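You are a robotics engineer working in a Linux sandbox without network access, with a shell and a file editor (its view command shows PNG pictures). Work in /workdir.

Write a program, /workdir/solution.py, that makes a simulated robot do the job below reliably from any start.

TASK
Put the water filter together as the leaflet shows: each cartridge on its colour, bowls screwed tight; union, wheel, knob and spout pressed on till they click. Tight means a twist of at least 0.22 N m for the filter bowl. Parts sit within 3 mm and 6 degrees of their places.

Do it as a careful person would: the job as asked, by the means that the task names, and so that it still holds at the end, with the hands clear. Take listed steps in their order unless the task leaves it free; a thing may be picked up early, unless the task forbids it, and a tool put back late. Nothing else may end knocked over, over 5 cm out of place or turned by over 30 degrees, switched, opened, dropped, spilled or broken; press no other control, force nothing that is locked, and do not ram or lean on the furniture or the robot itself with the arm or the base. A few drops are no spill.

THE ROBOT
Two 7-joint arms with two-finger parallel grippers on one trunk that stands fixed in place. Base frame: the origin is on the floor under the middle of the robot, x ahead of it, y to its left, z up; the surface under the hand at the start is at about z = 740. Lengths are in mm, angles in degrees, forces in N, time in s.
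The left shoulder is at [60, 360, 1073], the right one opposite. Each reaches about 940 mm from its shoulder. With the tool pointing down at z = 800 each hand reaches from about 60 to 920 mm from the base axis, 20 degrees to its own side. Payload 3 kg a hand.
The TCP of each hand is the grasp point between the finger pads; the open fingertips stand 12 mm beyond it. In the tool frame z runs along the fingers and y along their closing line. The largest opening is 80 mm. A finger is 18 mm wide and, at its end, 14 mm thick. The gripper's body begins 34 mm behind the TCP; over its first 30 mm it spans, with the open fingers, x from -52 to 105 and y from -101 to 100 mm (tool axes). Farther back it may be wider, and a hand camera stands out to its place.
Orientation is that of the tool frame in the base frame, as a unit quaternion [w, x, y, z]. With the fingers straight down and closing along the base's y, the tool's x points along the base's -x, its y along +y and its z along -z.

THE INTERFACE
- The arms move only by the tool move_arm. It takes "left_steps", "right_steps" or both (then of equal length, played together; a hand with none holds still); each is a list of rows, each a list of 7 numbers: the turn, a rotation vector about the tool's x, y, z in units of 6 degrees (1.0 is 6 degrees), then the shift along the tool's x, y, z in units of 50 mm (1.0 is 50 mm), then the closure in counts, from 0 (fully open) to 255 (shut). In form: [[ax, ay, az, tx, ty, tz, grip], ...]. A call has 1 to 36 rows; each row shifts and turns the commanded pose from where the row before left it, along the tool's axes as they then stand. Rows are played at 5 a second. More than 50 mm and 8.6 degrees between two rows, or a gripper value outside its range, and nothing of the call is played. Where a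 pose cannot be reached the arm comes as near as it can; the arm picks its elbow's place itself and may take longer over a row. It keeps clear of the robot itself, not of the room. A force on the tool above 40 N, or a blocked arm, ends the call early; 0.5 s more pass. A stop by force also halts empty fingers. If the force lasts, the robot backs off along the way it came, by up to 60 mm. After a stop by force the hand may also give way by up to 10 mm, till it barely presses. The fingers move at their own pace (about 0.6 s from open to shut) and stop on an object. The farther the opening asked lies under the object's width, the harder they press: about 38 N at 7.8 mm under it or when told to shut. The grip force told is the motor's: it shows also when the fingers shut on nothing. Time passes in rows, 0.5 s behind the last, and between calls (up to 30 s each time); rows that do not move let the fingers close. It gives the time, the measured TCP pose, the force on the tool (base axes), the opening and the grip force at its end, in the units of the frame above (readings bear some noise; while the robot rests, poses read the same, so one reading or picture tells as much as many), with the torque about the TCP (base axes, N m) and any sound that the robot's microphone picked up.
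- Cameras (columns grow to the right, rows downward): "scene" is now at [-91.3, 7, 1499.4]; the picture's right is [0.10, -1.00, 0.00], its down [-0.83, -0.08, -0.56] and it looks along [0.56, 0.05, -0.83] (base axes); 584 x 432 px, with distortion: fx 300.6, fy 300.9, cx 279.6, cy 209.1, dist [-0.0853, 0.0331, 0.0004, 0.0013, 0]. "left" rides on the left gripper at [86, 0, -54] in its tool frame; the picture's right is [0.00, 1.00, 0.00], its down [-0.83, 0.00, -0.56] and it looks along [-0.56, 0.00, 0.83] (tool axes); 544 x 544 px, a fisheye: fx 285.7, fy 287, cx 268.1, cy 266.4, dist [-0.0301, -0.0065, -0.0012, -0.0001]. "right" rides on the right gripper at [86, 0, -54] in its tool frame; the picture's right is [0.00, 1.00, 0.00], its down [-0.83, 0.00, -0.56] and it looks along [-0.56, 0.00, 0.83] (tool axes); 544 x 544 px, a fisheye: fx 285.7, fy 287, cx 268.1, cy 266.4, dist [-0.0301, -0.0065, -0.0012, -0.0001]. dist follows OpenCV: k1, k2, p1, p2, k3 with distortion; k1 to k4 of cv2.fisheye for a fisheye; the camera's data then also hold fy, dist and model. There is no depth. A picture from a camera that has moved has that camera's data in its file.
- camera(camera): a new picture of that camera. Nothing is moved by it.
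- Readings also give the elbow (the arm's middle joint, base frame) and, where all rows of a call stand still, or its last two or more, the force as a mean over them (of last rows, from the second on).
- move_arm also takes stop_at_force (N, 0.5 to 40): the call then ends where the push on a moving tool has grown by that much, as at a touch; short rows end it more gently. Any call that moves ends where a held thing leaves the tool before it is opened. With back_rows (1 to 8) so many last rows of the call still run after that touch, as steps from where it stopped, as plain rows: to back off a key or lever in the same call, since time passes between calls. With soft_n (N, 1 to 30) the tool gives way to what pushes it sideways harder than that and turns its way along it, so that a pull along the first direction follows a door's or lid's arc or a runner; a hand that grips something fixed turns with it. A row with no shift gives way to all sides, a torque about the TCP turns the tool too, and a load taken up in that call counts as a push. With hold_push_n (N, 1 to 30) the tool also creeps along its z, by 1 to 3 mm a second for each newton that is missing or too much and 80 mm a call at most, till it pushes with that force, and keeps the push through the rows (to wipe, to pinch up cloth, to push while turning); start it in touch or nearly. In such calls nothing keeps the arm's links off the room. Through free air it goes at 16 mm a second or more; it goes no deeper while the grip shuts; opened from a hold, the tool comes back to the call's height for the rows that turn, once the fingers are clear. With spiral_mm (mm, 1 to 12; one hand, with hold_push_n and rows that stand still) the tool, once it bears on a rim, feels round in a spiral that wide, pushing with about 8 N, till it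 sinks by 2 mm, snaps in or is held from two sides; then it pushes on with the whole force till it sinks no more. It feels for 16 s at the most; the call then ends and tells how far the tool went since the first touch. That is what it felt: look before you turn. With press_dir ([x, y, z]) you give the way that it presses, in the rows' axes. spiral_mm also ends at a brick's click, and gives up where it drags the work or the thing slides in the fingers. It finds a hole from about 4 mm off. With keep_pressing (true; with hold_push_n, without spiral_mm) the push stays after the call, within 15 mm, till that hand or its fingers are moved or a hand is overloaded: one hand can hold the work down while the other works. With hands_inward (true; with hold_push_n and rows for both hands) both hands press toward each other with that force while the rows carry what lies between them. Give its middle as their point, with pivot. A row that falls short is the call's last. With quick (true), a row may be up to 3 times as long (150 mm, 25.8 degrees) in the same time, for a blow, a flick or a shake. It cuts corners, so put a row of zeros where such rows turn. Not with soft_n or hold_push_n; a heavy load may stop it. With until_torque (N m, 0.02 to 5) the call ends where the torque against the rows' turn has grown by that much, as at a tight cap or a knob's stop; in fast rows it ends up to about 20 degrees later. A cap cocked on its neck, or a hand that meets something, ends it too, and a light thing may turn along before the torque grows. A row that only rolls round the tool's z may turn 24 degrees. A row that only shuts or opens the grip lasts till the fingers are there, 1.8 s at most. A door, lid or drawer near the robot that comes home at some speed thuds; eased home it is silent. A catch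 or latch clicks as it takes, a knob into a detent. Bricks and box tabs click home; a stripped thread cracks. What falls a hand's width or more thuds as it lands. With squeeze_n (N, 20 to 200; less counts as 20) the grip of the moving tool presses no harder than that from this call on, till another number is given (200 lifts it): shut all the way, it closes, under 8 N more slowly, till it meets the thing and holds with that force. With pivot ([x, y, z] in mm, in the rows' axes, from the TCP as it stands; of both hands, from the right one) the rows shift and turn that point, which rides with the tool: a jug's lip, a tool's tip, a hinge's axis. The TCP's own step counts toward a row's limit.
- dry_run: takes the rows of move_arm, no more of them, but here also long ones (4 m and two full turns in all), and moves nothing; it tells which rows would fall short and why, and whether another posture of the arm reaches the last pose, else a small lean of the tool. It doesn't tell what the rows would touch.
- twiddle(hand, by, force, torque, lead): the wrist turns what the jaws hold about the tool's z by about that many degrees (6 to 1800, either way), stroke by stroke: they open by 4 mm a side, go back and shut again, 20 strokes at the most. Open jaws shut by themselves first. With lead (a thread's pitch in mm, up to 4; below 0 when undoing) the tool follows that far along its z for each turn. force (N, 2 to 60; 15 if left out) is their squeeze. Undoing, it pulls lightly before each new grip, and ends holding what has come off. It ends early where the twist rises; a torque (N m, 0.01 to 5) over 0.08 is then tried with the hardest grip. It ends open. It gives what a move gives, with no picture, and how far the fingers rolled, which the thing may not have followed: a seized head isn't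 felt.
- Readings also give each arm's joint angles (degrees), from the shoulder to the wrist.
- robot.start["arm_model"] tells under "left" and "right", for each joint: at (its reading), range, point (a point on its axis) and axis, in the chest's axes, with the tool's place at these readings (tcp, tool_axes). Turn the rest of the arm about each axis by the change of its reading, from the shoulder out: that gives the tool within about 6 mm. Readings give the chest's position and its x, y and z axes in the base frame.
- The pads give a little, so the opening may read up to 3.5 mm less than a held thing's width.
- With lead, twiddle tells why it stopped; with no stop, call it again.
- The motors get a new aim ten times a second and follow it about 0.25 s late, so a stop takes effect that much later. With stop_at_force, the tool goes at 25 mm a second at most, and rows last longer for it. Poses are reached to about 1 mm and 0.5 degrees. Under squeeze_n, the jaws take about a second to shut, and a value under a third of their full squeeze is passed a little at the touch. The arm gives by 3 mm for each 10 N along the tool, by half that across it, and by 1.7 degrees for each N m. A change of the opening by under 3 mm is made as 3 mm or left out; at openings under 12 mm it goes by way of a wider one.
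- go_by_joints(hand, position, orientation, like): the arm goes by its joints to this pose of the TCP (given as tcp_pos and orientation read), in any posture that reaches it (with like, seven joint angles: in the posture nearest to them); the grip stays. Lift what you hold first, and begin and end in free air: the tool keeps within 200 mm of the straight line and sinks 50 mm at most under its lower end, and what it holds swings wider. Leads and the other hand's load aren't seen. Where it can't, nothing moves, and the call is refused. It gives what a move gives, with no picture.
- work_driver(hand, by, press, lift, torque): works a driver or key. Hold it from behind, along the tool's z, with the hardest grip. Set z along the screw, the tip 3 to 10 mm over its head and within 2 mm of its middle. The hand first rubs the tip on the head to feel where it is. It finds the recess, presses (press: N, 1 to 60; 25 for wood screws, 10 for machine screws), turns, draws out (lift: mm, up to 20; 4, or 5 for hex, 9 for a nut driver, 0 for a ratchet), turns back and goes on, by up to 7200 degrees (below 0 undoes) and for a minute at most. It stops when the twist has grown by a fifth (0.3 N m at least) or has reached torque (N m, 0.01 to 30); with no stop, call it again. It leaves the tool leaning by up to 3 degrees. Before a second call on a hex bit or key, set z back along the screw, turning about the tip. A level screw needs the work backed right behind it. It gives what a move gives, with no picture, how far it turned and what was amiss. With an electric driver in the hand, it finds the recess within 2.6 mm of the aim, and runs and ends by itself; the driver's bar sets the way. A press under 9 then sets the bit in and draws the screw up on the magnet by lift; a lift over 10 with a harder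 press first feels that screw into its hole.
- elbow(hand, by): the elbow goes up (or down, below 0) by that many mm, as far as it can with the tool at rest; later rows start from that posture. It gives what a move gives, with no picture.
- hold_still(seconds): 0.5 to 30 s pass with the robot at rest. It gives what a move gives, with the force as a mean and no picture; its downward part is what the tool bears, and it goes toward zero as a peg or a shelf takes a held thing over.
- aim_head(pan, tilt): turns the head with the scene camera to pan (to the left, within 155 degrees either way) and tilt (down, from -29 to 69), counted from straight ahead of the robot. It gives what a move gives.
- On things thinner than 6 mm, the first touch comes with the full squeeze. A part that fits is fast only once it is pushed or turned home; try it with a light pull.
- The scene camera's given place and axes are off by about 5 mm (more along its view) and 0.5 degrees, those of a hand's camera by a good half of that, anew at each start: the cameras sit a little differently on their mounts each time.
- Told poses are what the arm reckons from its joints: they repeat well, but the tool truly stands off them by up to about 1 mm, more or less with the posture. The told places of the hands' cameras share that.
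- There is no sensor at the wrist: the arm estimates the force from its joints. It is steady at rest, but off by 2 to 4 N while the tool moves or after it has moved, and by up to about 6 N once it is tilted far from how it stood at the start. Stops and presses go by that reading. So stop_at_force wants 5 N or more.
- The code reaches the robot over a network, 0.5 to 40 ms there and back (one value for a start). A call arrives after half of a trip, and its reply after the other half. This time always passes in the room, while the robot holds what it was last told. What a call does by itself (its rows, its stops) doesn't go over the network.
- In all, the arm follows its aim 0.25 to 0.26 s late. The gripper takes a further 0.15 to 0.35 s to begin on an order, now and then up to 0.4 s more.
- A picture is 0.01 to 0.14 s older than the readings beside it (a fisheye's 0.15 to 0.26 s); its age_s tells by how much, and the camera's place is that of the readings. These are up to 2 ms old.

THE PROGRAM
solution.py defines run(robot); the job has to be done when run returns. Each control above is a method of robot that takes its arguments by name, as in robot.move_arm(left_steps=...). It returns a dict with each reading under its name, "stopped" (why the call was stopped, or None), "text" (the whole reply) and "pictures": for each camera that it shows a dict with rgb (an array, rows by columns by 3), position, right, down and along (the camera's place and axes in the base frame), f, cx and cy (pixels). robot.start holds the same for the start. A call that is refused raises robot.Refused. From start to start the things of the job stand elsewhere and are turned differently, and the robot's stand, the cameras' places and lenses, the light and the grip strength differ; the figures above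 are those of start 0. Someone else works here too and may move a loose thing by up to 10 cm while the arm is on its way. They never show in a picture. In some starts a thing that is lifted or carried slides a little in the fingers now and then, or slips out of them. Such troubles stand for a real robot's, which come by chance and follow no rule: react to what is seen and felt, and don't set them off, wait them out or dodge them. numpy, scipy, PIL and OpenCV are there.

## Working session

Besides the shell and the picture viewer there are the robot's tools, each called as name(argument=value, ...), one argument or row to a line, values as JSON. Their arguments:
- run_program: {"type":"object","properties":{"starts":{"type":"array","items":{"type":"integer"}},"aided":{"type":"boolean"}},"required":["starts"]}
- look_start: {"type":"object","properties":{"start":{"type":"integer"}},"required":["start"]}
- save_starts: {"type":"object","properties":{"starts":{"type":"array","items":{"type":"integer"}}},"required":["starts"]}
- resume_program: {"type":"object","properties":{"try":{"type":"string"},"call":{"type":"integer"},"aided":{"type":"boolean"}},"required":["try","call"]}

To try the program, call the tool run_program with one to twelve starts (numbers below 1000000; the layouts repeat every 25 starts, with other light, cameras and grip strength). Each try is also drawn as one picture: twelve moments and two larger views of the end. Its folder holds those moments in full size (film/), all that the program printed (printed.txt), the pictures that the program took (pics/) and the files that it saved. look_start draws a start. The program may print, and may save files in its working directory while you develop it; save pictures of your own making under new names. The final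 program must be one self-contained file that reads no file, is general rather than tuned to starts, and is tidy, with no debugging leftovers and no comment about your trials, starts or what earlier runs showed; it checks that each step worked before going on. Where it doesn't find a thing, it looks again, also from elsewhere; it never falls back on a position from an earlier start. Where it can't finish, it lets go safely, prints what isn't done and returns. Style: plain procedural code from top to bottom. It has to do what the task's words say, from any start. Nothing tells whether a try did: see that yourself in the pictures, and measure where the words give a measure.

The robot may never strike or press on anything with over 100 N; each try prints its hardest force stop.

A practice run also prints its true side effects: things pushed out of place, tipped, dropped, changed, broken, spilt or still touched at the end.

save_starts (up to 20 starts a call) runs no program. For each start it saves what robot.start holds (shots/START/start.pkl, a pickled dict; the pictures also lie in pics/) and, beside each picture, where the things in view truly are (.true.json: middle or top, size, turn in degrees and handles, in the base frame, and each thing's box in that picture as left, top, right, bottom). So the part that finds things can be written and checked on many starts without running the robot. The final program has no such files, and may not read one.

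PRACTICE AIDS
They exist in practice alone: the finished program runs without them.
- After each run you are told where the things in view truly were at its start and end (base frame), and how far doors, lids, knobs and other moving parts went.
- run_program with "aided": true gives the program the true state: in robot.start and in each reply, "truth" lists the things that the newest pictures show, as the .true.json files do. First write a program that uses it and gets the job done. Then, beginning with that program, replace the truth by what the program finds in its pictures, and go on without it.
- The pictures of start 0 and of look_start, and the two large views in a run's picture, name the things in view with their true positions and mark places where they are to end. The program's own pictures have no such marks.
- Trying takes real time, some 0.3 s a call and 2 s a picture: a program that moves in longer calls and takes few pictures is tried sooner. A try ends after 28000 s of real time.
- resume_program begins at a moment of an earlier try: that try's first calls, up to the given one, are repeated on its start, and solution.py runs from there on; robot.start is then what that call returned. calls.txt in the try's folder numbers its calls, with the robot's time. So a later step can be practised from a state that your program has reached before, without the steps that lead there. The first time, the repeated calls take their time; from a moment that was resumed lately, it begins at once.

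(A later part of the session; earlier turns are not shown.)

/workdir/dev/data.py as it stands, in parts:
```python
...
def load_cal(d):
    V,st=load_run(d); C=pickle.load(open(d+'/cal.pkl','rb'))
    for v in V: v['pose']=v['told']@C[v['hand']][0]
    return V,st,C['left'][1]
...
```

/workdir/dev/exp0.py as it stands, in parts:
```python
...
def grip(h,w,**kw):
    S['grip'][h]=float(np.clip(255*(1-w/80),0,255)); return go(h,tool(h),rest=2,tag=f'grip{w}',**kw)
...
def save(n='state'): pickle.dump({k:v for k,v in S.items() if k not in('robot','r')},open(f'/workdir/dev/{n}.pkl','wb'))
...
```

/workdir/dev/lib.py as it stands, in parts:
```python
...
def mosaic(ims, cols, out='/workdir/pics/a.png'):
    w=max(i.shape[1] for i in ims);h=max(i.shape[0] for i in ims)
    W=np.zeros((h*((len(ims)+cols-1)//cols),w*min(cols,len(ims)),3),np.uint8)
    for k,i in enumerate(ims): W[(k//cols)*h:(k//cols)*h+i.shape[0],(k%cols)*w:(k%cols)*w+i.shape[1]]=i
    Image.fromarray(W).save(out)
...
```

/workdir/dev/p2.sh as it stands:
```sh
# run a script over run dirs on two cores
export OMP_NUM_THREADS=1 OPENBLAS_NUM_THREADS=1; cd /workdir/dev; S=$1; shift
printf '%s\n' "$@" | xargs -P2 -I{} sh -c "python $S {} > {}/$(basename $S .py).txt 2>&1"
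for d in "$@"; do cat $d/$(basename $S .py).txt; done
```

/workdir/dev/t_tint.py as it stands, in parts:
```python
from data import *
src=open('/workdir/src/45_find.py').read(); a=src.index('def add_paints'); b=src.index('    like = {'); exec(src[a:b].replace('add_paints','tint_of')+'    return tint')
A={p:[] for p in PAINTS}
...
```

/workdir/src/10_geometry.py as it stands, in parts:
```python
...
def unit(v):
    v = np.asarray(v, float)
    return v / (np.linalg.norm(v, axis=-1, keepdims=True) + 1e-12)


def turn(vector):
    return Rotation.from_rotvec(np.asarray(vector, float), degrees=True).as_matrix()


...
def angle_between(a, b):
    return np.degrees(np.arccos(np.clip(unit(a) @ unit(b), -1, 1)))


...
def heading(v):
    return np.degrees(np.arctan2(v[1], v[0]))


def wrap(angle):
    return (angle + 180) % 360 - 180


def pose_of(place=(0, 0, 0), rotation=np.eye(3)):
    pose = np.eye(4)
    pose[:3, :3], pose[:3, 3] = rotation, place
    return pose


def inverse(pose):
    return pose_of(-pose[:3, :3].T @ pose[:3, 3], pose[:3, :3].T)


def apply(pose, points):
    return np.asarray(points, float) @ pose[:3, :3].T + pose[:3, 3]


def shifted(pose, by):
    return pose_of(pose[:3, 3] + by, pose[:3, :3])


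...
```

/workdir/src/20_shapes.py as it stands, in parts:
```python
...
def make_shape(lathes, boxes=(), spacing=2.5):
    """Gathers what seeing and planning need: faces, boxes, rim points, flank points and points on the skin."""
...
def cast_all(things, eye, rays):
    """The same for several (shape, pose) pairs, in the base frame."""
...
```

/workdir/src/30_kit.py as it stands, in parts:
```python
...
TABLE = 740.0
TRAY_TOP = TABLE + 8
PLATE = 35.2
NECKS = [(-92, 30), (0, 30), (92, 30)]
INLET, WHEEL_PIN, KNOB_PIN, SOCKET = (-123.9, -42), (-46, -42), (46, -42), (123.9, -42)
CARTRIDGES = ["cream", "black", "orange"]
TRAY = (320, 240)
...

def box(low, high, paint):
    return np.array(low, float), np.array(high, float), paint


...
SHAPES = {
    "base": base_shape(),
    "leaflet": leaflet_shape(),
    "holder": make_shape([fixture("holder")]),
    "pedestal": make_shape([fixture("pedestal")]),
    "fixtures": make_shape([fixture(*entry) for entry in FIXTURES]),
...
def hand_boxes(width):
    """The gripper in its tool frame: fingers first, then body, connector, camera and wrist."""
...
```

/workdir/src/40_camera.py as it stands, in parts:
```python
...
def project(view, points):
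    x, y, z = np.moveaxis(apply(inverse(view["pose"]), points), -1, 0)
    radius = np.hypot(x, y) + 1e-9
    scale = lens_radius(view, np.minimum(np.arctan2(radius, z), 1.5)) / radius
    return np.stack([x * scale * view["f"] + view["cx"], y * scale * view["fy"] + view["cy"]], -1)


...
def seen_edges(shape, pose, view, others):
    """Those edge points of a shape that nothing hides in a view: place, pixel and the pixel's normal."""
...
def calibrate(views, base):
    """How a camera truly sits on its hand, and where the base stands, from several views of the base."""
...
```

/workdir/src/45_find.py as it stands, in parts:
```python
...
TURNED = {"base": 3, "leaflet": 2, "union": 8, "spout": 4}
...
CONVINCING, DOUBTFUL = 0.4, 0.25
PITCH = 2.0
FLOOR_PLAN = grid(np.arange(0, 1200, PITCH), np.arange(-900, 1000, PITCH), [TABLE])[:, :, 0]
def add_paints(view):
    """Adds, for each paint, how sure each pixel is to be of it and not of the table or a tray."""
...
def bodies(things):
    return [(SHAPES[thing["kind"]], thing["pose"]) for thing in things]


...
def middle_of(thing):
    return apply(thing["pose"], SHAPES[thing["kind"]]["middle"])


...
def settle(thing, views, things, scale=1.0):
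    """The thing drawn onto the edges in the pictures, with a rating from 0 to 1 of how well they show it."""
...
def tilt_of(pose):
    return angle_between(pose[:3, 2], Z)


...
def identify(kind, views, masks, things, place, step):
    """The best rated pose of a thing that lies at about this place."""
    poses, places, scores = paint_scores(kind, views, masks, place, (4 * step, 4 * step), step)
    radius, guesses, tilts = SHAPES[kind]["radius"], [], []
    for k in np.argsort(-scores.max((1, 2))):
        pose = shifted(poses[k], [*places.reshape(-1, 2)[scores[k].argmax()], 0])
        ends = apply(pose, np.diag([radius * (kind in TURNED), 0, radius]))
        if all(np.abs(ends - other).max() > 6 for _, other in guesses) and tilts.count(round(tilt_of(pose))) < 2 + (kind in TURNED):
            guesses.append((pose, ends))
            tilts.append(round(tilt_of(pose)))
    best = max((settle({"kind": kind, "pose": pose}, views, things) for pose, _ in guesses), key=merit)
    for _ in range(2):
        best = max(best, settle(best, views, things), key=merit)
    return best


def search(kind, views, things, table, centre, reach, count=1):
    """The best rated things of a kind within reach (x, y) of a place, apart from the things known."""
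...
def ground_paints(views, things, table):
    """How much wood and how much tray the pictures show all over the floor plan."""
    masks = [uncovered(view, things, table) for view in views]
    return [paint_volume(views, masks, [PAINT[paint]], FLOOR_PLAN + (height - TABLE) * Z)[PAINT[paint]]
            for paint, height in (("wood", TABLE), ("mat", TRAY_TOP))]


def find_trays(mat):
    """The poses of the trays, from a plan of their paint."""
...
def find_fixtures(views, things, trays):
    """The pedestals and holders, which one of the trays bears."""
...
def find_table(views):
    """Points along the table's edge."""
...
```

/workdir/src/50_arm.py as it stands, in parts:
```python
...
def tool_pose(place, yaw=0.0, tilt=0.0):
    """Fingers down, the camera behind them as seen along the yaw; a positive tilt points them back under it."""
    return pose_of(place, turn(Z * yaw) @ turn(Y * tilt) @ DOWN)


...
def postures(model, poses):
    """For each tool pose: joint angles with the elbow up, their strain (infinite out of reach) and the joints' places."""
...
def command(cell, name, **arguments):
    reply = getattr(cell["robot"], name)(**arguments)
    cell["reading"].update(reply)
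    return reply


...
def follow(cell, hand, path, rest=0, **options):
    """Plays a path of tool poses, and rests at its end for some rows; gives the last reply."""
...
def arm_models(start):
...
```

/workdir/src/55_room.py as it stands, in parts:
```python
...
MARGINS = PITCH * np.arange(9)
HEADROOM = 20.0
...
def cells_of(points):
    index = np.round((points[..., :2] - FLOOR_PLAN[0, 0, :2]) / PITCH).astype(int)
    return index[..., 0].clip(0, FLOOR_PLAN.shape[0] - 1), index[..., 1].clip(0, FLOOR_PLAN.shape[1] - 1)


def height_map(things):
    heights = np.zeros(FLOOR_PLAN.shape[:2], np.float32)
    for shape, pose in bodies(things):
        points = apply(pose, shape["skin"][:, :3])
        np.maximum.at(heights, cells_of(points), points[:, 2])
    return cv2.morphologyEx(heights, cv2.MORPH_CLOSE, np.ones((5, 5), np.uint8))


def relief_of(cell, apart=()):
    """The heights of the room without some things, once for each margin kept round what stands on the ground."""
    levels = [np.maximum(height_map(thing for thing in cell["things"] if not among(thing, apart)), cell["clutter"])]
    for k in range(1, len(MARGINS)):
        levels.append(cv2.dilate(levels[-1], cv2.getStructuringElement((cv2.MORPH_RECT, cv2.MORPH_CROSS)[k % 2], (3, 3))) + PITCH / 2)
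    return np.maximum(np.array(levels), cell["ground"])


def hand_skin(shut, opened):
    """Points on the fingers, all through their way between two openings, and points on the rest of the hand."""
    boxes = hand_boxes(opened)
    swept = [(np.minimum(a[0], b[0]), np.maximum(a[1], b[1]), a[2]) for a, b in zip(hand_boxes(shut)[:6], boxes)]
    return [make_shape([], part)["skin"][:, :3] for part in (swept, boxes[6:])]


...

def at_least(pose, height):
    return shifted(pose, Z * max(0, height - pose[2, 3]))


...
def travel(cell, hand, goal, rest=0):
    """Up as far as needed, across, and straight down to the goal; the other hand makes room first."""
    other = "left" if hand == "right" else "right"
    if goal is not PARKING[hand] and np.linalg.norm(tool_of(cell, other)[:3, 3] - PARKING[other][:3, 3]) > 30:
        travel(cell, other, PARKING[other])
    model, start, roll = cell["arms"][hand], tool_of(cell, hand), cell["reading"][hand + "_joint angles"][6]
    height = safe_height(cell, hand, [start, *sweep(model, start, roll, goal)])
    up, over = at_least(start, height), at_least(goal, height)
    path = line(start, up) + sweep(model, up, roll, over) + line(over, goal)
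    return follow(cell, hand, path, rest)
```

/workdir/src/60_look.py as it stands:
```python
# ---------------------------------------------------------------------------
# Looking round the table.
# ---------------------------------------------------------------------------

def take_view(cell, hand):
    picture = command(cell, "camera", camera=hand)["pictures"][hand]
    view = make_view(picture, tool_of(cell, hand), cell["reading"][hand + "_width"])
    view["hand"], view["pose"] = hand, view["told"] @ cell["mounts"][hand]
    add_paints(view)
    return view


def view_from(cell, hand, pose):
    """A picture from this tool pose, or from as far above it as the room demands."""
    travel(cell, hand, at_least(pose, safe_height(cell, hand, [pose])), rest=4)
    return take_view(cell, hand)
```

```bash
cd /workdir; python - <<'E'
p='src/45_find.py'; s=open(p).read()
s=s.replace('''    for _ in range(2):
        best = max(best, settle(best, views, things), key=merit)''','''    for scale in (2.5, 2.5, 1) if best["rating"] > 0.15 else ():
        best = max(best, settle(best, views, things, scale), key=merit)''')
open(p,'w').write(s)
p='src/30_kit.py'; s=open(p).read()
s=s.replace('''

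def box(low, high, paint):''','''KEYED = ("union", "spout")

# The leaflet's steps in their order: what goes where on the base.
STEPS = [{"name": name, "kind": kind, "seat": pose_of([*spot, height])} for name, kind, spot, height in [
    *((f"seal {k + 1}", "seal", neck, PLATE) for k, neck in enumerate(NECKS)),
    *((f"{paint} cartridge", paint, neck, PLATE) for paint, neck in zip(CARTRIDGES, NECKS)),
    *((f"disc {k + 1}", "disc", neck, PLATE + 72.6) for k, neck in enumerate(NECKS)),
    *((f"bowl {k + 1}", "bowl", neck, 40) for k, neck in enumerate(NECKS)),
    ("strainer", "strainer", INLET, PLATE), ("union", "union", INLET, 46.3),
    ("wheel", "wheel", WHEEL_PIN, 41.3), ("knob", "knob", KNOB_PIN, 41.3), ("spout", "spout", SOCKET, 40)]]

# How far above its seat a part meets what takes it, and how far above its seat it is let go at the most.
ENTRIES = {"seal": (18, 18), **{paint: (25.5, 4) for paint in CARTRIDGES}, "disc": (12.5, 4), "bowl": (13.5, 9),
           "strainer": (22, 12), "union": (11, 7), "wheel": (10.5, 6), "knob": (10.5, 6), "spout": (20, 10)}


def box(low, high, paint):''')
open(p,'w').write(s)
E
cat >> src/60_look.py <<'E'
def place_base(cell, pose):
    """Takes note of where the base stands, with all that is fitted to it."""
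    for thing in cell["things"]:
        if "seat" in thing:
            thing["pose"] = pose @ thing["seat"]


def calibrate_hand(cell, hand):
    base = cell["base"]["pose"]
    bearing = heading(base[:3, 3] - cell["arms"][hand]["shoulder"])
    views = [view_from(cell, hand, tool_pose([*base[:2, 3], TABLE + 168], bearing + SIDE[hand] * roll, tilt))
             for roll, tilt in ((60, 0), (-10, 0), (-45, 25), (-45, -25), (-80, 0), (-150, 0))]
    cell["mounts"][hand], pose = calibrate(views, base)
    place_base(cell, pose_of(pose[:3, 3], turn(Z * heading(pose[:3, 0]))))


def map_ground(cell, views, table):
    """Finds the trays with their fixtures, the bare table, and what else lies about."""
    wood, mat = ground_paints(views, cell["things"], table)
    trays = find_trays(mat)
    cell["things"] += find_fixtures(views, cell["things"], trays)
    on_tray = np.zeros(wood.shape, bool)
    for tray in trays:
        on_tray |= (np.abs(apply(inverse(tray), FLOOR_PLAN)[..., :2]) < np.array(TRAY) / 2 + 1).all(2)
    corners = cv2.convexHull(np.column_stack(cells_of(table)[::-1]).astype(np.int32))
    on_table = cv2.fillConvexPoly(np.zeros(wood.shape, np.uint8), corners, 1) > 0
    known = ndimage.distance_transform_edt(~on_tray & (height_map(cell["things"]) == 0)) * PITCH < 25
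    strange = ndimage.binary_opening(on_table & ~known & (ndimage.uniform_filter(wood, 3) < 0.2), iterations=5)
    return {"ground": np.float32(np.where(on_tray, TRAY_TOP, TABLE)), "clutter": np.float32(strange * (TABLE + 65)),
            "bare": on_table & ~on_tray & ~strange}


def survey(cell):
    """Looks over the whole table and finds the base, the leaflet and the parts that aren't fitted yet."""
    cell.update(things=[], clutter=np.float32(0), ground=np.float32(TABLE + 270))
    aside = RANDOM.uniform(-25, 25, 2) * cell["surveys"].clip(0, 1)
    cell["surveys"] += 1
    views = [view_from(cell, hand, tool_pose([x + aside[0], SIDE[hand] * y + aside[1], TABLE + 320], 0, tilt))
             for hand in ("right", "left") for x, y, tilt in ((430, 440, 25), (690, 440, 12), (690, 110, 12), (440, 110, 25))]
    table = find_table(views)
    bases = search("base", views, [], table, (560, 0), (380, 350))
    if not bases or bases[0]["rating"] < DOUBTFUL:
        return False
    cell["base"].update(bases[0])
    cell["things"] = [cell["base"], *cell["fitted"]]
    place_base(cell, bases[0]["pose"])
    x, y = cell["base"]["pose"][:2, 3]
    leaflets = search("leaflet", views, cell["things"], table, (x + 250, y), (250, 350))
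    if not leaflets or leaflets[0]["rating"] < DOUBTFUL:
        return False
    cell.update(things=cell["things"] + leaflets[:1], ground=np.float32(TABLE + 130))
    for hand in ("left", "right"):
        if cell["mounts"][hand] is UNCALIBRATED:
            calibrate_hand(cell, hand)
        stops = np.linspace(max(330, table[:, 0].min() + 40), table[:, 0].min() + 350, 3) + aside[0]
        views += [view_from(cell, hand, tool_pose([ahead, y + SIDE[hand] * out, TABLE + 190], 0, np.interp(ahead, [400, 750], [25, 5])))
                  for out, order in ((210, -1), (360, 1), (510, -1)) for ahead in stops[::order]]
    for view in views:
        view["pose"] = view["told"] @ cell["mounts"][view["hand"]]
    table, wanted = find_table(views), [step["kind"] for step in STEPS[len(cell["fitted"]):]]
    for kind in ("bowl", "orange", "union", "cream", "black", "seal", "wheel", "knob", "disc", "spout", "strainer"):
        if kind == "spout":
            ground = map_ground(cell, views, table)
        if kind in wanted:
            found = search(kind, views, cell["things"], table, (table[:, 0].min() + 300, y), (310, 680), wanted.count(kind))
            cell["things"] += [thing for thing in found[:wanted.count(kind)] if thing["rating"] > DOUBTFUL]
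            note(kind, [check(cell, t) for t in found[:wanted.count(kind) + 1]])  #DEBUG
    cell.update(ground)
    return True


def close_poses(cell, hand, thing):
    """Two tool poses from which the hand's camera sees a thing well, from different sides."""
    shape, middle = SHAPES[thing["kind"]], middle_of(thing)
    ways = np.array(list(itertools.product(range(0, 360, 30), (0, 20), (0, 40, 90, 140))))
    poses = np.array([tool_pose(middle, yaw, tilt) @ pose_of([0, 0, -45 - 0.7 * shape["radius"] - back]) for yaw, tilt, back in ways])
    room = clearances(relief_of(cell), poses - pose_of([0, 0, 10]) + np.eye(4), np.vstack(hand_skin(80, 80)))
    costs = np.where(room < MARGINS[-2], np.inf, postures(cell["arms"][hand], poses)[1] + ways[:, 2] / 30 + ways[:, 1] / 40)
    points, others = apply(thing["pose"], shape["skin"][::10, :3]), bodies(other for other in cell["things"] if other is not thing)
    for k in np.flatnonzero(costs < costs.min() + 8):
        eye = apply(poses[k], CAMERA)
        costs[k] += 8 * np.mean(cast_all(others, eye, unit(points - eye))[0] < np.linalg.norm(points - eye, axis=1) - 3)
    first = costs.argmin()
    second = (costs + ((np.abs(wrap(ways[:, 0] - ways[first, 0])) - 100) / 30) ** 2).argmin()
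    return poses[[first, second]]


def inspect(cell, hand, thing):
    """Takes a close look at a thing and corrects its pose; gives the pictures, or none where it isn't there."""
    cell["opening"][hand] = 80
    views = [view_from(cell, hand, pose) for pose in close_poses(cell, hand, thing)]
    others = [other for other in cell["things"] if other is not thing]
    masks = [view["clear"] for view in views]
    found = max(settle(thing, views, others), identify(thing["kind"], views, masks, others, middle_of(thing), 2.5), key=merit)
    note("inspect", hand, thing["kind"], check(cell, found))  #DEBUG
    snap(views, [found], "inspect")  #DEBUG
    if found["rating"] < DOUBTFUL:
        return []
    thing.update(found)
    return views


E
cat > src/70_plan.py <<'E'
# ---------------------------------------------------------------------------
# Planning: which hand takes a part how, and by which stops it gets to its seat.
# ---------------------------------------------------------------------------

SPINS = np.arange(0, 360, 15)
GAP = 14.0
STOP_COST = 5.0
LAID = {"disc": 37, "bowl": 90, "strainer": 90, "spout": 90, **{paint: 90 for paint in CARTRIDGES}}

# Ways to hold a part: the TCP's place in it (x counts toward the hand), the width there, and leans from its axis.
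GRIPS = {
    "seal": [((0, 27.2, 14.8), 3.9, [0])],
    **{paint: [((0, 0, 76), 37, range(0, 76, 15)), ((0, 0, 55), 37, [90])] for paint in CARTRIDGES},
    "disc": [((0, 0, 21), 41.8, range(0, 61, 10))],
    "bowl": [((0, 0, 116.5), 34.4, [0]), ((0, 0, 90), 57, range(30, 91, 10)), ((0, 0, 57), 57, [80, 90])],
    "strainer": [((0, 0, 36), 13.5, (0, 10, 20)), ((9.5, 0, 31), 13.5, (35, 45, 55)), ((6.5, 0, 17), 13.5, [90])],
    "union": [((0, 0, 30), 33.8, range(0, 61, 10))],
    "wheel": [((0, 0, 19), 31.8, (0, 10, 20)), ((1.5, 0, 17), 31.8, (35, 45, 55))],
    "knob": [((0, 0, 25), 25.2, (0, 10, 20)), ((4.5, 0, 22), 25.2, (35, 45, 55))],
    "spout": [((0, 0, 106), 9.8, (0, 10, 20)), ((9.5, 0, 62), 9.8, (35, 45, 55))],
}

# Ways to press a part home with the fingertips, in the same form.
PRESSES = {
    "seal": [((0, 0, 17), 51.5, [0])],
    **{kind: [((0, 0, top + 12), 0, (0, 10, 20))] for kind, top in (("strainer", 33), ("union", 31.5), ("wheel", 17), ("knob", 23.5))},
}


def grips_of(entries):
    """Tool poses in a part's frame, by way of holding and by spin round its axis; the widths and the leans."""
    ways = [(point, width, sign * lean) for point, width, leans in entries for lean in leans for sign in ((1, -1) if lean else (1,))]
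    poses = [[pose_of(rotation=turn(Z * spin)) @ tool_pose(np.multiply(point, [np.sign(lean), 1, 1]), 0, lean) for spin in SPINS]
             for point, _, lean in ways]
    return np.array(poses), np.array([way[1] for way in ways]), np.array([way[2] for way in ways])


def fouls_part(kind, grip, width):
    """Whether the hand would meet a part elsewhere than with its pads."""
    points = apply(inverse(grip), SHAPES[kind]["skin"][:, :3])
    return any(((points > low) & (points < high)).all(1).any() for low, high, _ in swept_boxes(width + 1.5, width + GAP))


def tool_costs(cell, hand, tools, widths, relief, gap, rise):
    """What speaks against each tool pose of a table of grips: leaning, tight room and strain on the arm."""
    lean, slope = angle_between(tools[..., :3, 2], -Z), np.abs(angle_between(tools[..., :3, 1], Z) - 90)
    costs = np.where((lean < 62) & (slope < 26), (lean / 30) ** 2 + (slope / 10) ** 2, np.inf)
    for row, poses, width in zip(costs, tools, widths):
        for points, sunk, penalties in zip(hand_skin(width, width + gap), (1, 5), ((6, 2.5, 1, 0.3), (np.inf, 10, 5, 3, 2, 1.2, 0.7, 0.3))):
            tried = np.isfinite(row)
            room = clearances(relief, poses[tried], points, sunk)
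            row[tried] += np.array([np.inf, *penalties, 0, 0, 0, 0, 0])[(room / PITCH + 1).astype(int)]
    for height in (0, rise):
        tried = np.isfinite(costs)
        if tried.any():
            costs[tried] += postures(cell["arms"][hand], [shifted(tool, Z * height) for tool in tools[tried]])[1] / 2
    return costs


def station(cell, kind, pose, relief, seat=False):
    """A pose of a part, with the cost of each grip on it there for each hand."""
    if kind not in KEYED and tilt_of(pose) > 1:
        across = unit(np.cross(Z, pose[:3, 2]))
        pose = pose_of(pose[:3, 3], np.column_stack([np.cross(across, pose[:3, 2]), across, pose[:3, 2]]))
    grips, widths, leans = grips_of(GRIPS[kind])
    extra = np.zeros(grips.shape[:2])
    if kind in KEYED:
        extra[[[fouls_part(kind, grip, width) for grip in row] for row, width in zip(grips, widths)]] = np.inf
    if seat:
        extra += np.where((leans != 0) & (kind == "bowl"), np.inf, (leans / 25) ** 2)[:, None]
    tools = shifted(pose, Z * seat * ENTRIES[kind][1]) @ grips
    rise = 95 if seat and kind == "bowl" else 50
    return {"pose": pose, **{hand: extra + tool_costs(cell, hand, tools, widths, relief, 8 if seat else GAP, rise) for hand in SIDE}}


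def best_move(kind, start, end, hands=SIDE):
    """The cheapest way to take a part from one station to another with a single grip."""
    grips, widths, _ = grips_of(GRIPS[kind])
    moves = []
    for hand in hands:
        costs = start[hand] + (end[hand] if kind in KEYED else end[hand].min(1, keepdims=True))
        way, spin = np.unravel_index(costs.argmin(), costs.shape)
        twist = 0 if kind in KEYED else SPINS[end[hand][way].argmin()] - SPINS[spin]
        moves.append({"cost": costs[way, spin], "hand": hand, "grip": grips[way, spin], "width": widths[way],
                      "from": start["pose"], "to": end["pose"] @ pose_of(rotation=turn(Z * twist))})
    return min(moves, key=cost_of)


def cost_of(move):
    return move["cost"]


def free_spots(cell, thing, relief):
    """A few roomy places on the bare table, near the thing and near the base."""
    room = ndimage.distance_transform_edt(cell["bare"] & (relief[0] <= TABLE)) * PITCH
    places, room = FLOOR_PLAN[::8, ::8].reshape(-1, 3), room[::8, ::8].ravel()
    way = sum(np.linalg.norm(places - middle_of(end), axis=1) for end in (thing, cell["base"]))
    costs = np.where(room > SHAPES[thing["kind"]]["radius"] / 2 + 20, way / 5 - np.minimum(room, 110), np.inf)
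    spots = []
    while len(spots) < 6 and np.isfinite(costs.min()):
        spots.append((places[costs.argmin()], room[costs.argmin()]))
        costs[np.linalg.norm(places - spots[-1][0], axis=1) < 110] = np.inf
    return spots


def stops_at(cell, kind, spots, tilt, relief):
    """The stations at which a part may be put down with this tilt."""
    shape, stops = SHAPES[kind], []
    for (place, _), yaw in itertools.product(spots, range(0, 360, 45) if tilt or kind in KEYED else [0]):
        rotation = turn(Z * yaw) @ turn(Y * tilt)
        offset = [*(rotation @ shape["middle"])[:2], (shape["skin"][:, :3] @ rotation[2]).min()]
        stops.append(station(cell, kind, pose_of(place - offset, rotation), relief))
    return stops


def starts_of(cell, thing):
    """The relief without a thing, and the stations that it is at: a cartridge is alike at both ends."""
    under = [other for other in cell["things"] if other["kind"] == "pedestal" and thing["kind"] == "seal"
             and np.linalg.norm(middle_of(other) - middle_of(thing)) < 15]
    relief, poses = relief_of(cell, [thing, *under]), [thing["pose"]]
    if thing["kind"] in CARTRIDGES:
        poses.append(thing["pose"] @ pose_of([0, 0, 85], DOWN))
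    return relief, [station(cell, thing["kind"], pose, relief) for pose in poses]


def plan_move(cell, thing, seat):
    """The first move on the cheapest way of a part to its seat, by stops on the table where that helps."""
    kind, (relief, starts) = thing["kind"], starts_of(cell, thing)
    goals = [{**station(cell, kind, seat, relief, seat=True), "onward": 0}]

    def cheapest(origins):
        moves = [(best_move(kind, origin, goal), goal) for origin in origins for goal in goals]
        return min(({**move, "cost": move["cost"] + goal["onward"], "seats": goal is goals[0]} for move, goal in moves), key=cost_of)

    for level, tilt in enumerate([0] * (kind != "spout") + [LAID[kind]] * (kind in LAID) if kind in LAID else [0]):
        if cheapest(starts)["cost"] < (level + 2) * STOP_COST:
            break
        spots = [spot for spot in free_spots(cell, thing, relief) if not tilt or spot[1] > SHAPES[kind]["radius"] + 20]
        stops = stops_at(cell, kind, spots, tilt, relief)
        toll = STOP_COST * (3 if kind in ("disc", "strainer", "seal") and not tilt else 1)
        ways = [sum(np.linalg.norm(stop["pose"][:3, 3] - end[:3, 3]) for end in (seat, thing["pose"])) for stop in stops]
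        goals += [{**stop, "onward": toll + way / 500 + cheapest([stop])["cost"]} for stop, way in zip(stops, ways)]
    return cheapest(starts)


E
python - <<'E'
p='/workdir/src/55_room.py'; s=open(p).read()
a=s.index('def hand_skin'); b=s.index('def at_least')
s=s[:a]+'''def swept_boxes(shut, opened):
    """The hand's boxes, with the fingers all through their way between two openings."""
    return [(np.minimum(a[0], b[0]), np.maximum(a[1], b[1]), a[2]) for a, b in zip(hand_boxes(shut), hand_boxes(opened))]


def hand_skin(shut, opened):
    """Points on the fingers, and points on the rest of the hand."""
    boxes = swept_boxes(shut, opened)
    return [make_shape([], part)["skin"][:, :3] for part in (boxes[:6], boxes[6:])]


def clearances(relief, poses, points, sunk):
    """For each tool pose, sunk a little, the margin that these points of the hand keep; below 0 where they meet the room."""
    found = []
    for pose in poses:
        placed = apply(pose, points) - sunk * Z
        rows, columns = cells_of(placed)
        near = relief[-1][rows, columns] > placed[:, 2]
        found.append((relief[:, rows[near], columns[near]] <= placed[near, 2]).all(1).sum())
    return PITCH * (np.array(found) - 1)


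'''+s[b:]
s=s.replace('''    return follow(cell, hand, path, rest)
''','''    if abs(cell["reading"][hand + "_joint angles"][2]) > 30:
        command(cell, "elbow", hand=hand, by=150)
    return follow(cell, hand, path, rest)
''')
open(p,'w').write(s)
p='/workdir/src/60_look.py'; s=open(p).read()
s=s.replace('poses - pose_of([0, 0, 10]) + np.eye(4), np.vstack(hand_skin(80, 80)))','poses, np.vstack(hand_skin(80, 80)), HEADROOM)')
s=s.replace('''cell["surveys"].clip(0, 1)''','''min(cell["surveys"], 1)''')
s=s.replace('''def take_view(''','''CAMERA = (86, 0, -54)
UNCALIBRATED = np.eye(4)


def take_view(''',1)
open(p,'w').write(s)
E
cat > src/05_debug.py <<'E'
import os, time, pickle  #DEBUG
from PIL import Image  #DEBUG
DEBUG = {"n": 0, "t0": time.time()}  #DEBUG
TRUE_KIND = {'bowl seal':'seal','sediment cartridge':'cream','carbon cartridge':'black','mineral cartridge':'orange','centring disc':'disc','filter bowl':'bowl','inlet strainer':'strainer','hose union':'union','month wheel':'wheel','flow knob':'knob','filter base':'base'}  #DEBUG
def note(*a):  #DEBUG
    with open("log.txt", "a") as f: print(*[np.round(x, 1) if isinstance(x, (np.ndarray, float, np.floating)) else x for x in a], file=f)  #DEBUG
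def check(cell, t):  #DEBUG
    m = middle_of(t); s = f"r{t.get('rating', 0):.2f}"; c = [x for x in cell["reading"].get("truth", []) if TRUE_KIND.get(x["name"], x["name"].split()[-1]) == t["kind"]]  #DEBUG
    if not c: return s + f" {m.round().astype(int).tolist()} t{tilt_of(t['pose']):.0f}"  #DEBUG
    x = min(c, key=lambda x: np.linalg.norm(m - x["centre"]))  #DEBUG
    return s + f" d{np.linalg.norm(m - x['centre']):.1f} t{tilt_of(t['pose']):.0f}/{x['tilt']}" + (f" y{wrap(heading(t['pose'][:3, 0]) - x['yaw']):.0f}" if t["kind"] in TURNED else "")  #DEBUG
def snap(views, things, tag, size=220):  #DEBUG
    ims = []  #DEBUG
    for v in views:  #DEBUG
        t = things[0]; c = project(v, middle_of(t)[None])[0]; r = min(260, (SHAPES[t["kind"]]["radius"] + 14) * 290 / np.linalg.norm(v["pose"][:3, 3] - middle_of(t))); k = size / 2 / r  #DEBUG
        im = cv2.warpAffine(v["rgb"], np.array([[k, 0, (r - c[0]) * k], [0, k, (r - c[1]) * k]]), (size, size), flags=cv2.INTER_AREA)  #DEBUG
        for u in things:  #DEBUG
            for p in seen_edges(SHAPES[u["kind"]], u["pose"], v, bodies(o for o in things if o is not u))[1][::2]: cv2.circle(im, tuple(int(x) for x in np.round((p - c + r) * k * 16)), 12, (0, 255, 255), -1, cv2.LINE_AA, 4)  #DEBUG
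        cv2.putText(im, f"{DEBUG['n']} {tag} {things[0]['kind']}", (2, 10), 0, .38, (255, 255, 0), 1); ims.append(im)  #DEBUG
    Image.fromarray(np.hstack(ims)).save(f"s{DEBUG['n']:03d}_{tag}_{things[0]['kind']}.jpg", quality=90); DEBUG["n"] += 1  #DEBUG
E
cat > dev/t_plan.py <<'E'
from data import *
import time
def load_cell(d):
    V,st,B=load_cal(d); S=[v for v in V if v['tag']!='calib']
    for v in S: add_paints(v)
    T=[t for t in pickle.load(open(d+'/things.pkl','rb')) if t['kind'] not in('holder','pedestal')]; T[0]['seat']=np.eye(4)
    cell={'reading':st,'arms':arm_models(st),'things':T,'base':T[0],'fitted':[]}
    cell.update(map_ground(cell,S,find_table(S))); return cell
def show(m,kind):
    if not np.isfinite(m['cost']): return 'NONE'
    t=m['from']@m['grip']; return f"{m['hand'][0]} c{m['cost']:.0f} w{m['width']:.0f} L{angle_between(m['grip'][:3,2],-Z):.0f} "+('seat' if m['seats'] else f"stop t{tilt_of(m['to']):.0f} {m['to'][:2,3].round()}")
def dry(cell):
    for step in STEPS:
        t0=time.time(); out=[]; kind=step['kind']; seat=cell['base']['pose']@step['seat']
        for k in range(4):
            m,t=min(((plan_move(cell,t,seat),t) for t in cell['things'] if t['kind']==kind and 'seat' not in t),key=lambda x:x[0]['cost']); out.append(show(m,kind))
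            t['pose']=m['to']
            if m['seats'] or not np.isfinite(m['cost']): break
        t['pose']=seat; t['seat']=step['seat']
        if len(out)>1 or m['cost']>5: print(step['name'],out,round(time.time()-t0),flush=True)
if __name__=='__main__':
    d=sys.argv[1]; cell=load_cell(d); print(d); r=relief_of(cell)[0]
    im=np.uint8(np.clip((r-735)*3,0,255)); im=np.dstack([im,im,np.maximum(im,cell['bare']*90).astype(np.uint8)]); Image.fromarray(im[80:520,50:900]).save(d+'/relief.png')
    dry(cell)
E
sh dev/p2.sh t_plan.py /workdir/runs/027*; cd dev; python -c "
from lib import *
mosaic([np.array(Image.open(f))[::2,::2] for f in sorted(glob.glob('../runs/027*/relief.png'))],2)"
```

```text
/workdir/runs/027_start100
black cartridge ['l c11 w37 L60 seat'] 5
disc 3 ['l c8 w42 L20 seat'] 1
bowl 1 ['r c11 w57 L60 stop t0 [496. -68.]', 'r c0 w34 L0 seat'] 78
bowl 2 ['l c10 w57 L50 stop t0 [512. -68.]', 'r c0 w34 L0 seat'] 43
bowl 3 ['l c19 w57 L90 stop t90 [704. -75.]', 'r c10 w57 L50 stop t0 [608. -68.]', 'r c0 w34 L0 seat'] 21
/workdir/runs/027_start105
seal 1 ['l c6 w4 L0 seat'] 1
seal 2 ['l c6 w4 L0 seat'] 0
black cartridge ['l c12 w37 L60 stop t0 [800. 524.]', 'l c0 w37 L0 seat'] 6
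bowl 1 ['NONE'] 79
bowl 2 ['l c11 w57 L60 stop t0 [560.  92.]', 'r c0 w34 L0 seat'] 18
bowl 3 ['r c12 w57 L50 stop t0 [ 816. -100.]', 'r c0 w34 L0 seat'] 7
strainer ['l c8 w14 L45 seat'] 1
/workdir/runs/027_start106
seal 2 ['r c6 w4 L0 seat'] 0
bowl 1 ['l c11 w57 L50 stop t0 [ 368. -100.]', 'l c0 w34 L0 seat'] 28
bowl 2 ['r c12 w57 L60 stop t0 [ 752. -372.]', 'r c0 w34 L0 seat'] 18
bowl 3 ['r c10 w57 L40 stop t0 [ 384. -116.]', 'l c0 w34 L0 seat'] 7
strainer ['r c11 w14 L45 seat'] 4
union ['l c12 w34 L10 stop t0 [362.  54.]', 'r c3 w34 L20 seat'] 36
/workdir/runs/027_start112
cream cartridge ['l c12 w37 L60 seat'] 5
black cartridge ['l c13 w37 L60 seat'] 5
disc 3 ['NONE'] 22
bowl 1 ['r c11 w57 L50 stop t0 [ 496. -164.]', 'r c0 w34 L0 seat'] 30
bowl 2 ['r c11 w57 L50 stop t0 [ 496. -164.]', 'r c0 w34 L0 seat'] 19
bowl 3 ['r c12 w57 L50 stop t0 [ 528. -116.]', 'l c0 w34 L0 seat'] 7
union ['r c6 w34 L10 seat'] 1
wheel ['l c6 w32 L10 seat'] 1
```

View /workdir/pics/a.png

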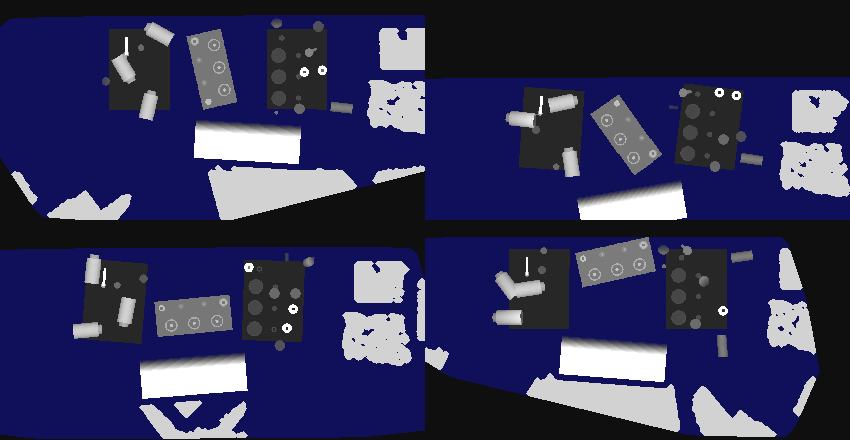

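```bash
cd /workdir && ls -la src dev && wc -l src/*.py
```

```text
dev:
total 196
drwxr-xr-x 3 agent agent 4096 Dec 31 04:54 .
drwxr-xr-x 8 agent agent 4096 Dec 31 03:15 ..
drwxr-xr-x 2 agent agent 4096 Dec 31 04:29 __pycache__
-rw-r--r-- 1 agent agent 1425 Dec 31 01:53 base0.py
-rw-r--r-- 1 agent agent 1501 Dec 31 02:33 base3.pkl
-rw-r--r-- 1 agent agent 3531 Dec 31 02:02 base_fit.pkl
-rw-r--r-- 1 agent agent 1307 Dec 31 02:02 base_fit2.pkl
-rw-r--r-- 1 agent agent 1455 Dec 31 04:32 data.py
-rw-r--r-- 1 agent agent 6064 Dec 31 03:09 exp0.py
-rw-r--r-- 1 agent agent 2933 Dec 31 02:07 fitgeo.py
-rw-r--r-- 1 agent agent 2849 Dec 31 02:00 geo.py
-rw-r--r-- 1 agent agent  457 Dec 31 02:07 he25.pkl
-rw-r--r-- 1 agent agent  161 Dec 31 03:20 lg.sh
-rw-r--r-- 1 agent agent 2259 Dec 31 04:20 lib.py
-rw-r--r-- 1 agent agent  264 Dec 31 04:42 p2.sh
-rw-r--r-- 1 agent agent  675 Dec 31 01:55 sheet.py
-rwxr-xr-x 1 agent agent  149 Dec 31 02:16 short.sh
-rw-r--r-- 1 agent agent  856 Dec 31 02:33 state.pkl
-rw-r--r-- 1 agent agent  877 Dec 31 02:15 state2.pkl
-rw-r--r-- 1 agent agent  901 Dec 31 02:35 state3.pkl
-rw-r--r-- 1 agent agent  911 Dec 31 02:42 state4.pkl
-rw-r--r-- 1 agent agent  918 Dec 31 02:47 state5.pkl
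-rw-r--r-- 1 agent agent  918 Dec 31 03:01 state6.pkl
-rw-r--r-- 1 agent agent  918 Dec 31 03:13 state7.pkl
-rw-r--r-- 1 agent agent  918 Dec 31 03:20 state8.pkl
-rw-r--r-- 1 agent agent  918 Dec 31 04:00 state9.pkl
-rw-r--r-- 1 agent agent 2500 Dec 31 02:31 t_ba.py
-rw-r--r-- 1 agent agent  464 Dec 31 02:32 t_ba2.py
-rw-r--r-- 1 agent agent 2380 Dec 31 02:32 t_ba3.py
-rw-r--r-- 1 agent agent 1794 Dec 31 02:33 t_ba4.py
-rw-r--r-- 1 agent agent 1725 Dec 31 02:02 t_base.py
-rw-r--r-- 1 agent agent  564 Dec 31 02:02 t_base2.py
-rw-r--r-- 1 agent agent  791 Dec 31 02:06 t_base3.py
-rw-r--r-- 1 agent agent  874 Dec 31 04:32 t_cal.py
-rw-r--r-- 1 agent agent 2545 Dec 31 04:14 t_col.py
-rw-r--r-- 1 agent agent 1645 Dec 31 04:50 t_find.py
-rw-r--r-- 1 agent agent 2997 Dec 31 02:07 t_he.py
-rw-r--r-- 1 agent agent  580 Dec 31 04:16 t_paint.py
-rw-r--r-- 1 agent agent 3505 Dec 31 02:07 t_parts.py
-rw-r--r-- 1 agent agent 1523 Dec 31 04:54 t_plan.py
-rw-r--r-- 1 agent agent 1532 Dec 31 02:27 t_seal.py
-rw-r--r-- 1 agent agent  294 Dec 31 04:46 t_show.py
-rw-r--r-- 1 agent agent  765 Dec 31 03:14 t_spout.py
-rw-r--r-- 1 agent agent 1481 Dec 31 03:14 t_spout2.py
-rw-r--r-- 1 agent agent  902 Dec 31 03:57 t_spout3.py
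-rw-r--r-- 1 agent agent 1566 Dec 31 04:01 t_spout4.py
-rw-r--r-- 1 agent agent 1512 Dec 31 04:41 t_tint.py
-rw-r--r-- 1 agent agent 1536 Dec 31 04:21 t_x.py

src:
total 88
drwxr-xr-x 2 agent agent  4096 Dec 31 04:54 .
drwxr-xr-x 8 agent agent  4096 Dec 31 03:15 ..
-rw-r--r-- 1 agent agent  2073 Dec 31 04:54 05_debug.py
-rw-r--r-- 1 agent agent  2009 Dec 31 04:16 10_geometry.py
-rw-r--r-- 1 agent agent  6988 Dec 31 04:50 20_shapes.py
-rw-r--r-- 1 agent agent  6259 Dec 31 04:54 30_kit.py
-rw-r--r-- 1 agent agent  9820 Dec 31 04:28 40_camera.py
-rw-r--r-- 1 agent agent 15035 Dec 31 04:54 45_find.py
-rw-r--r-- 1 agent agent  5800 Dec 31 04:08 50_arm.py
-rw-r--r-- 1 agent agent  3854 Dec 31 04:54 55_room.py
-rw-r--r-- 1 agent agent  6647 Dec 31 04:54 60_look.py
-rw-r--r-- 1 agent agent  8095 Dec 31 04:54 70_plan.py
   20 src/05_debug.py
   79 src/10_geometry.py
  128 src/20_shapes.py
  107 src/30_kit.py
  170 src/40_camera.py
  268 src/45_find.py
  113 src/50_arm.py
   80 src/55_room.py
  124 src/60_look.py
  145 src/70_plan.py
 1234 total
```

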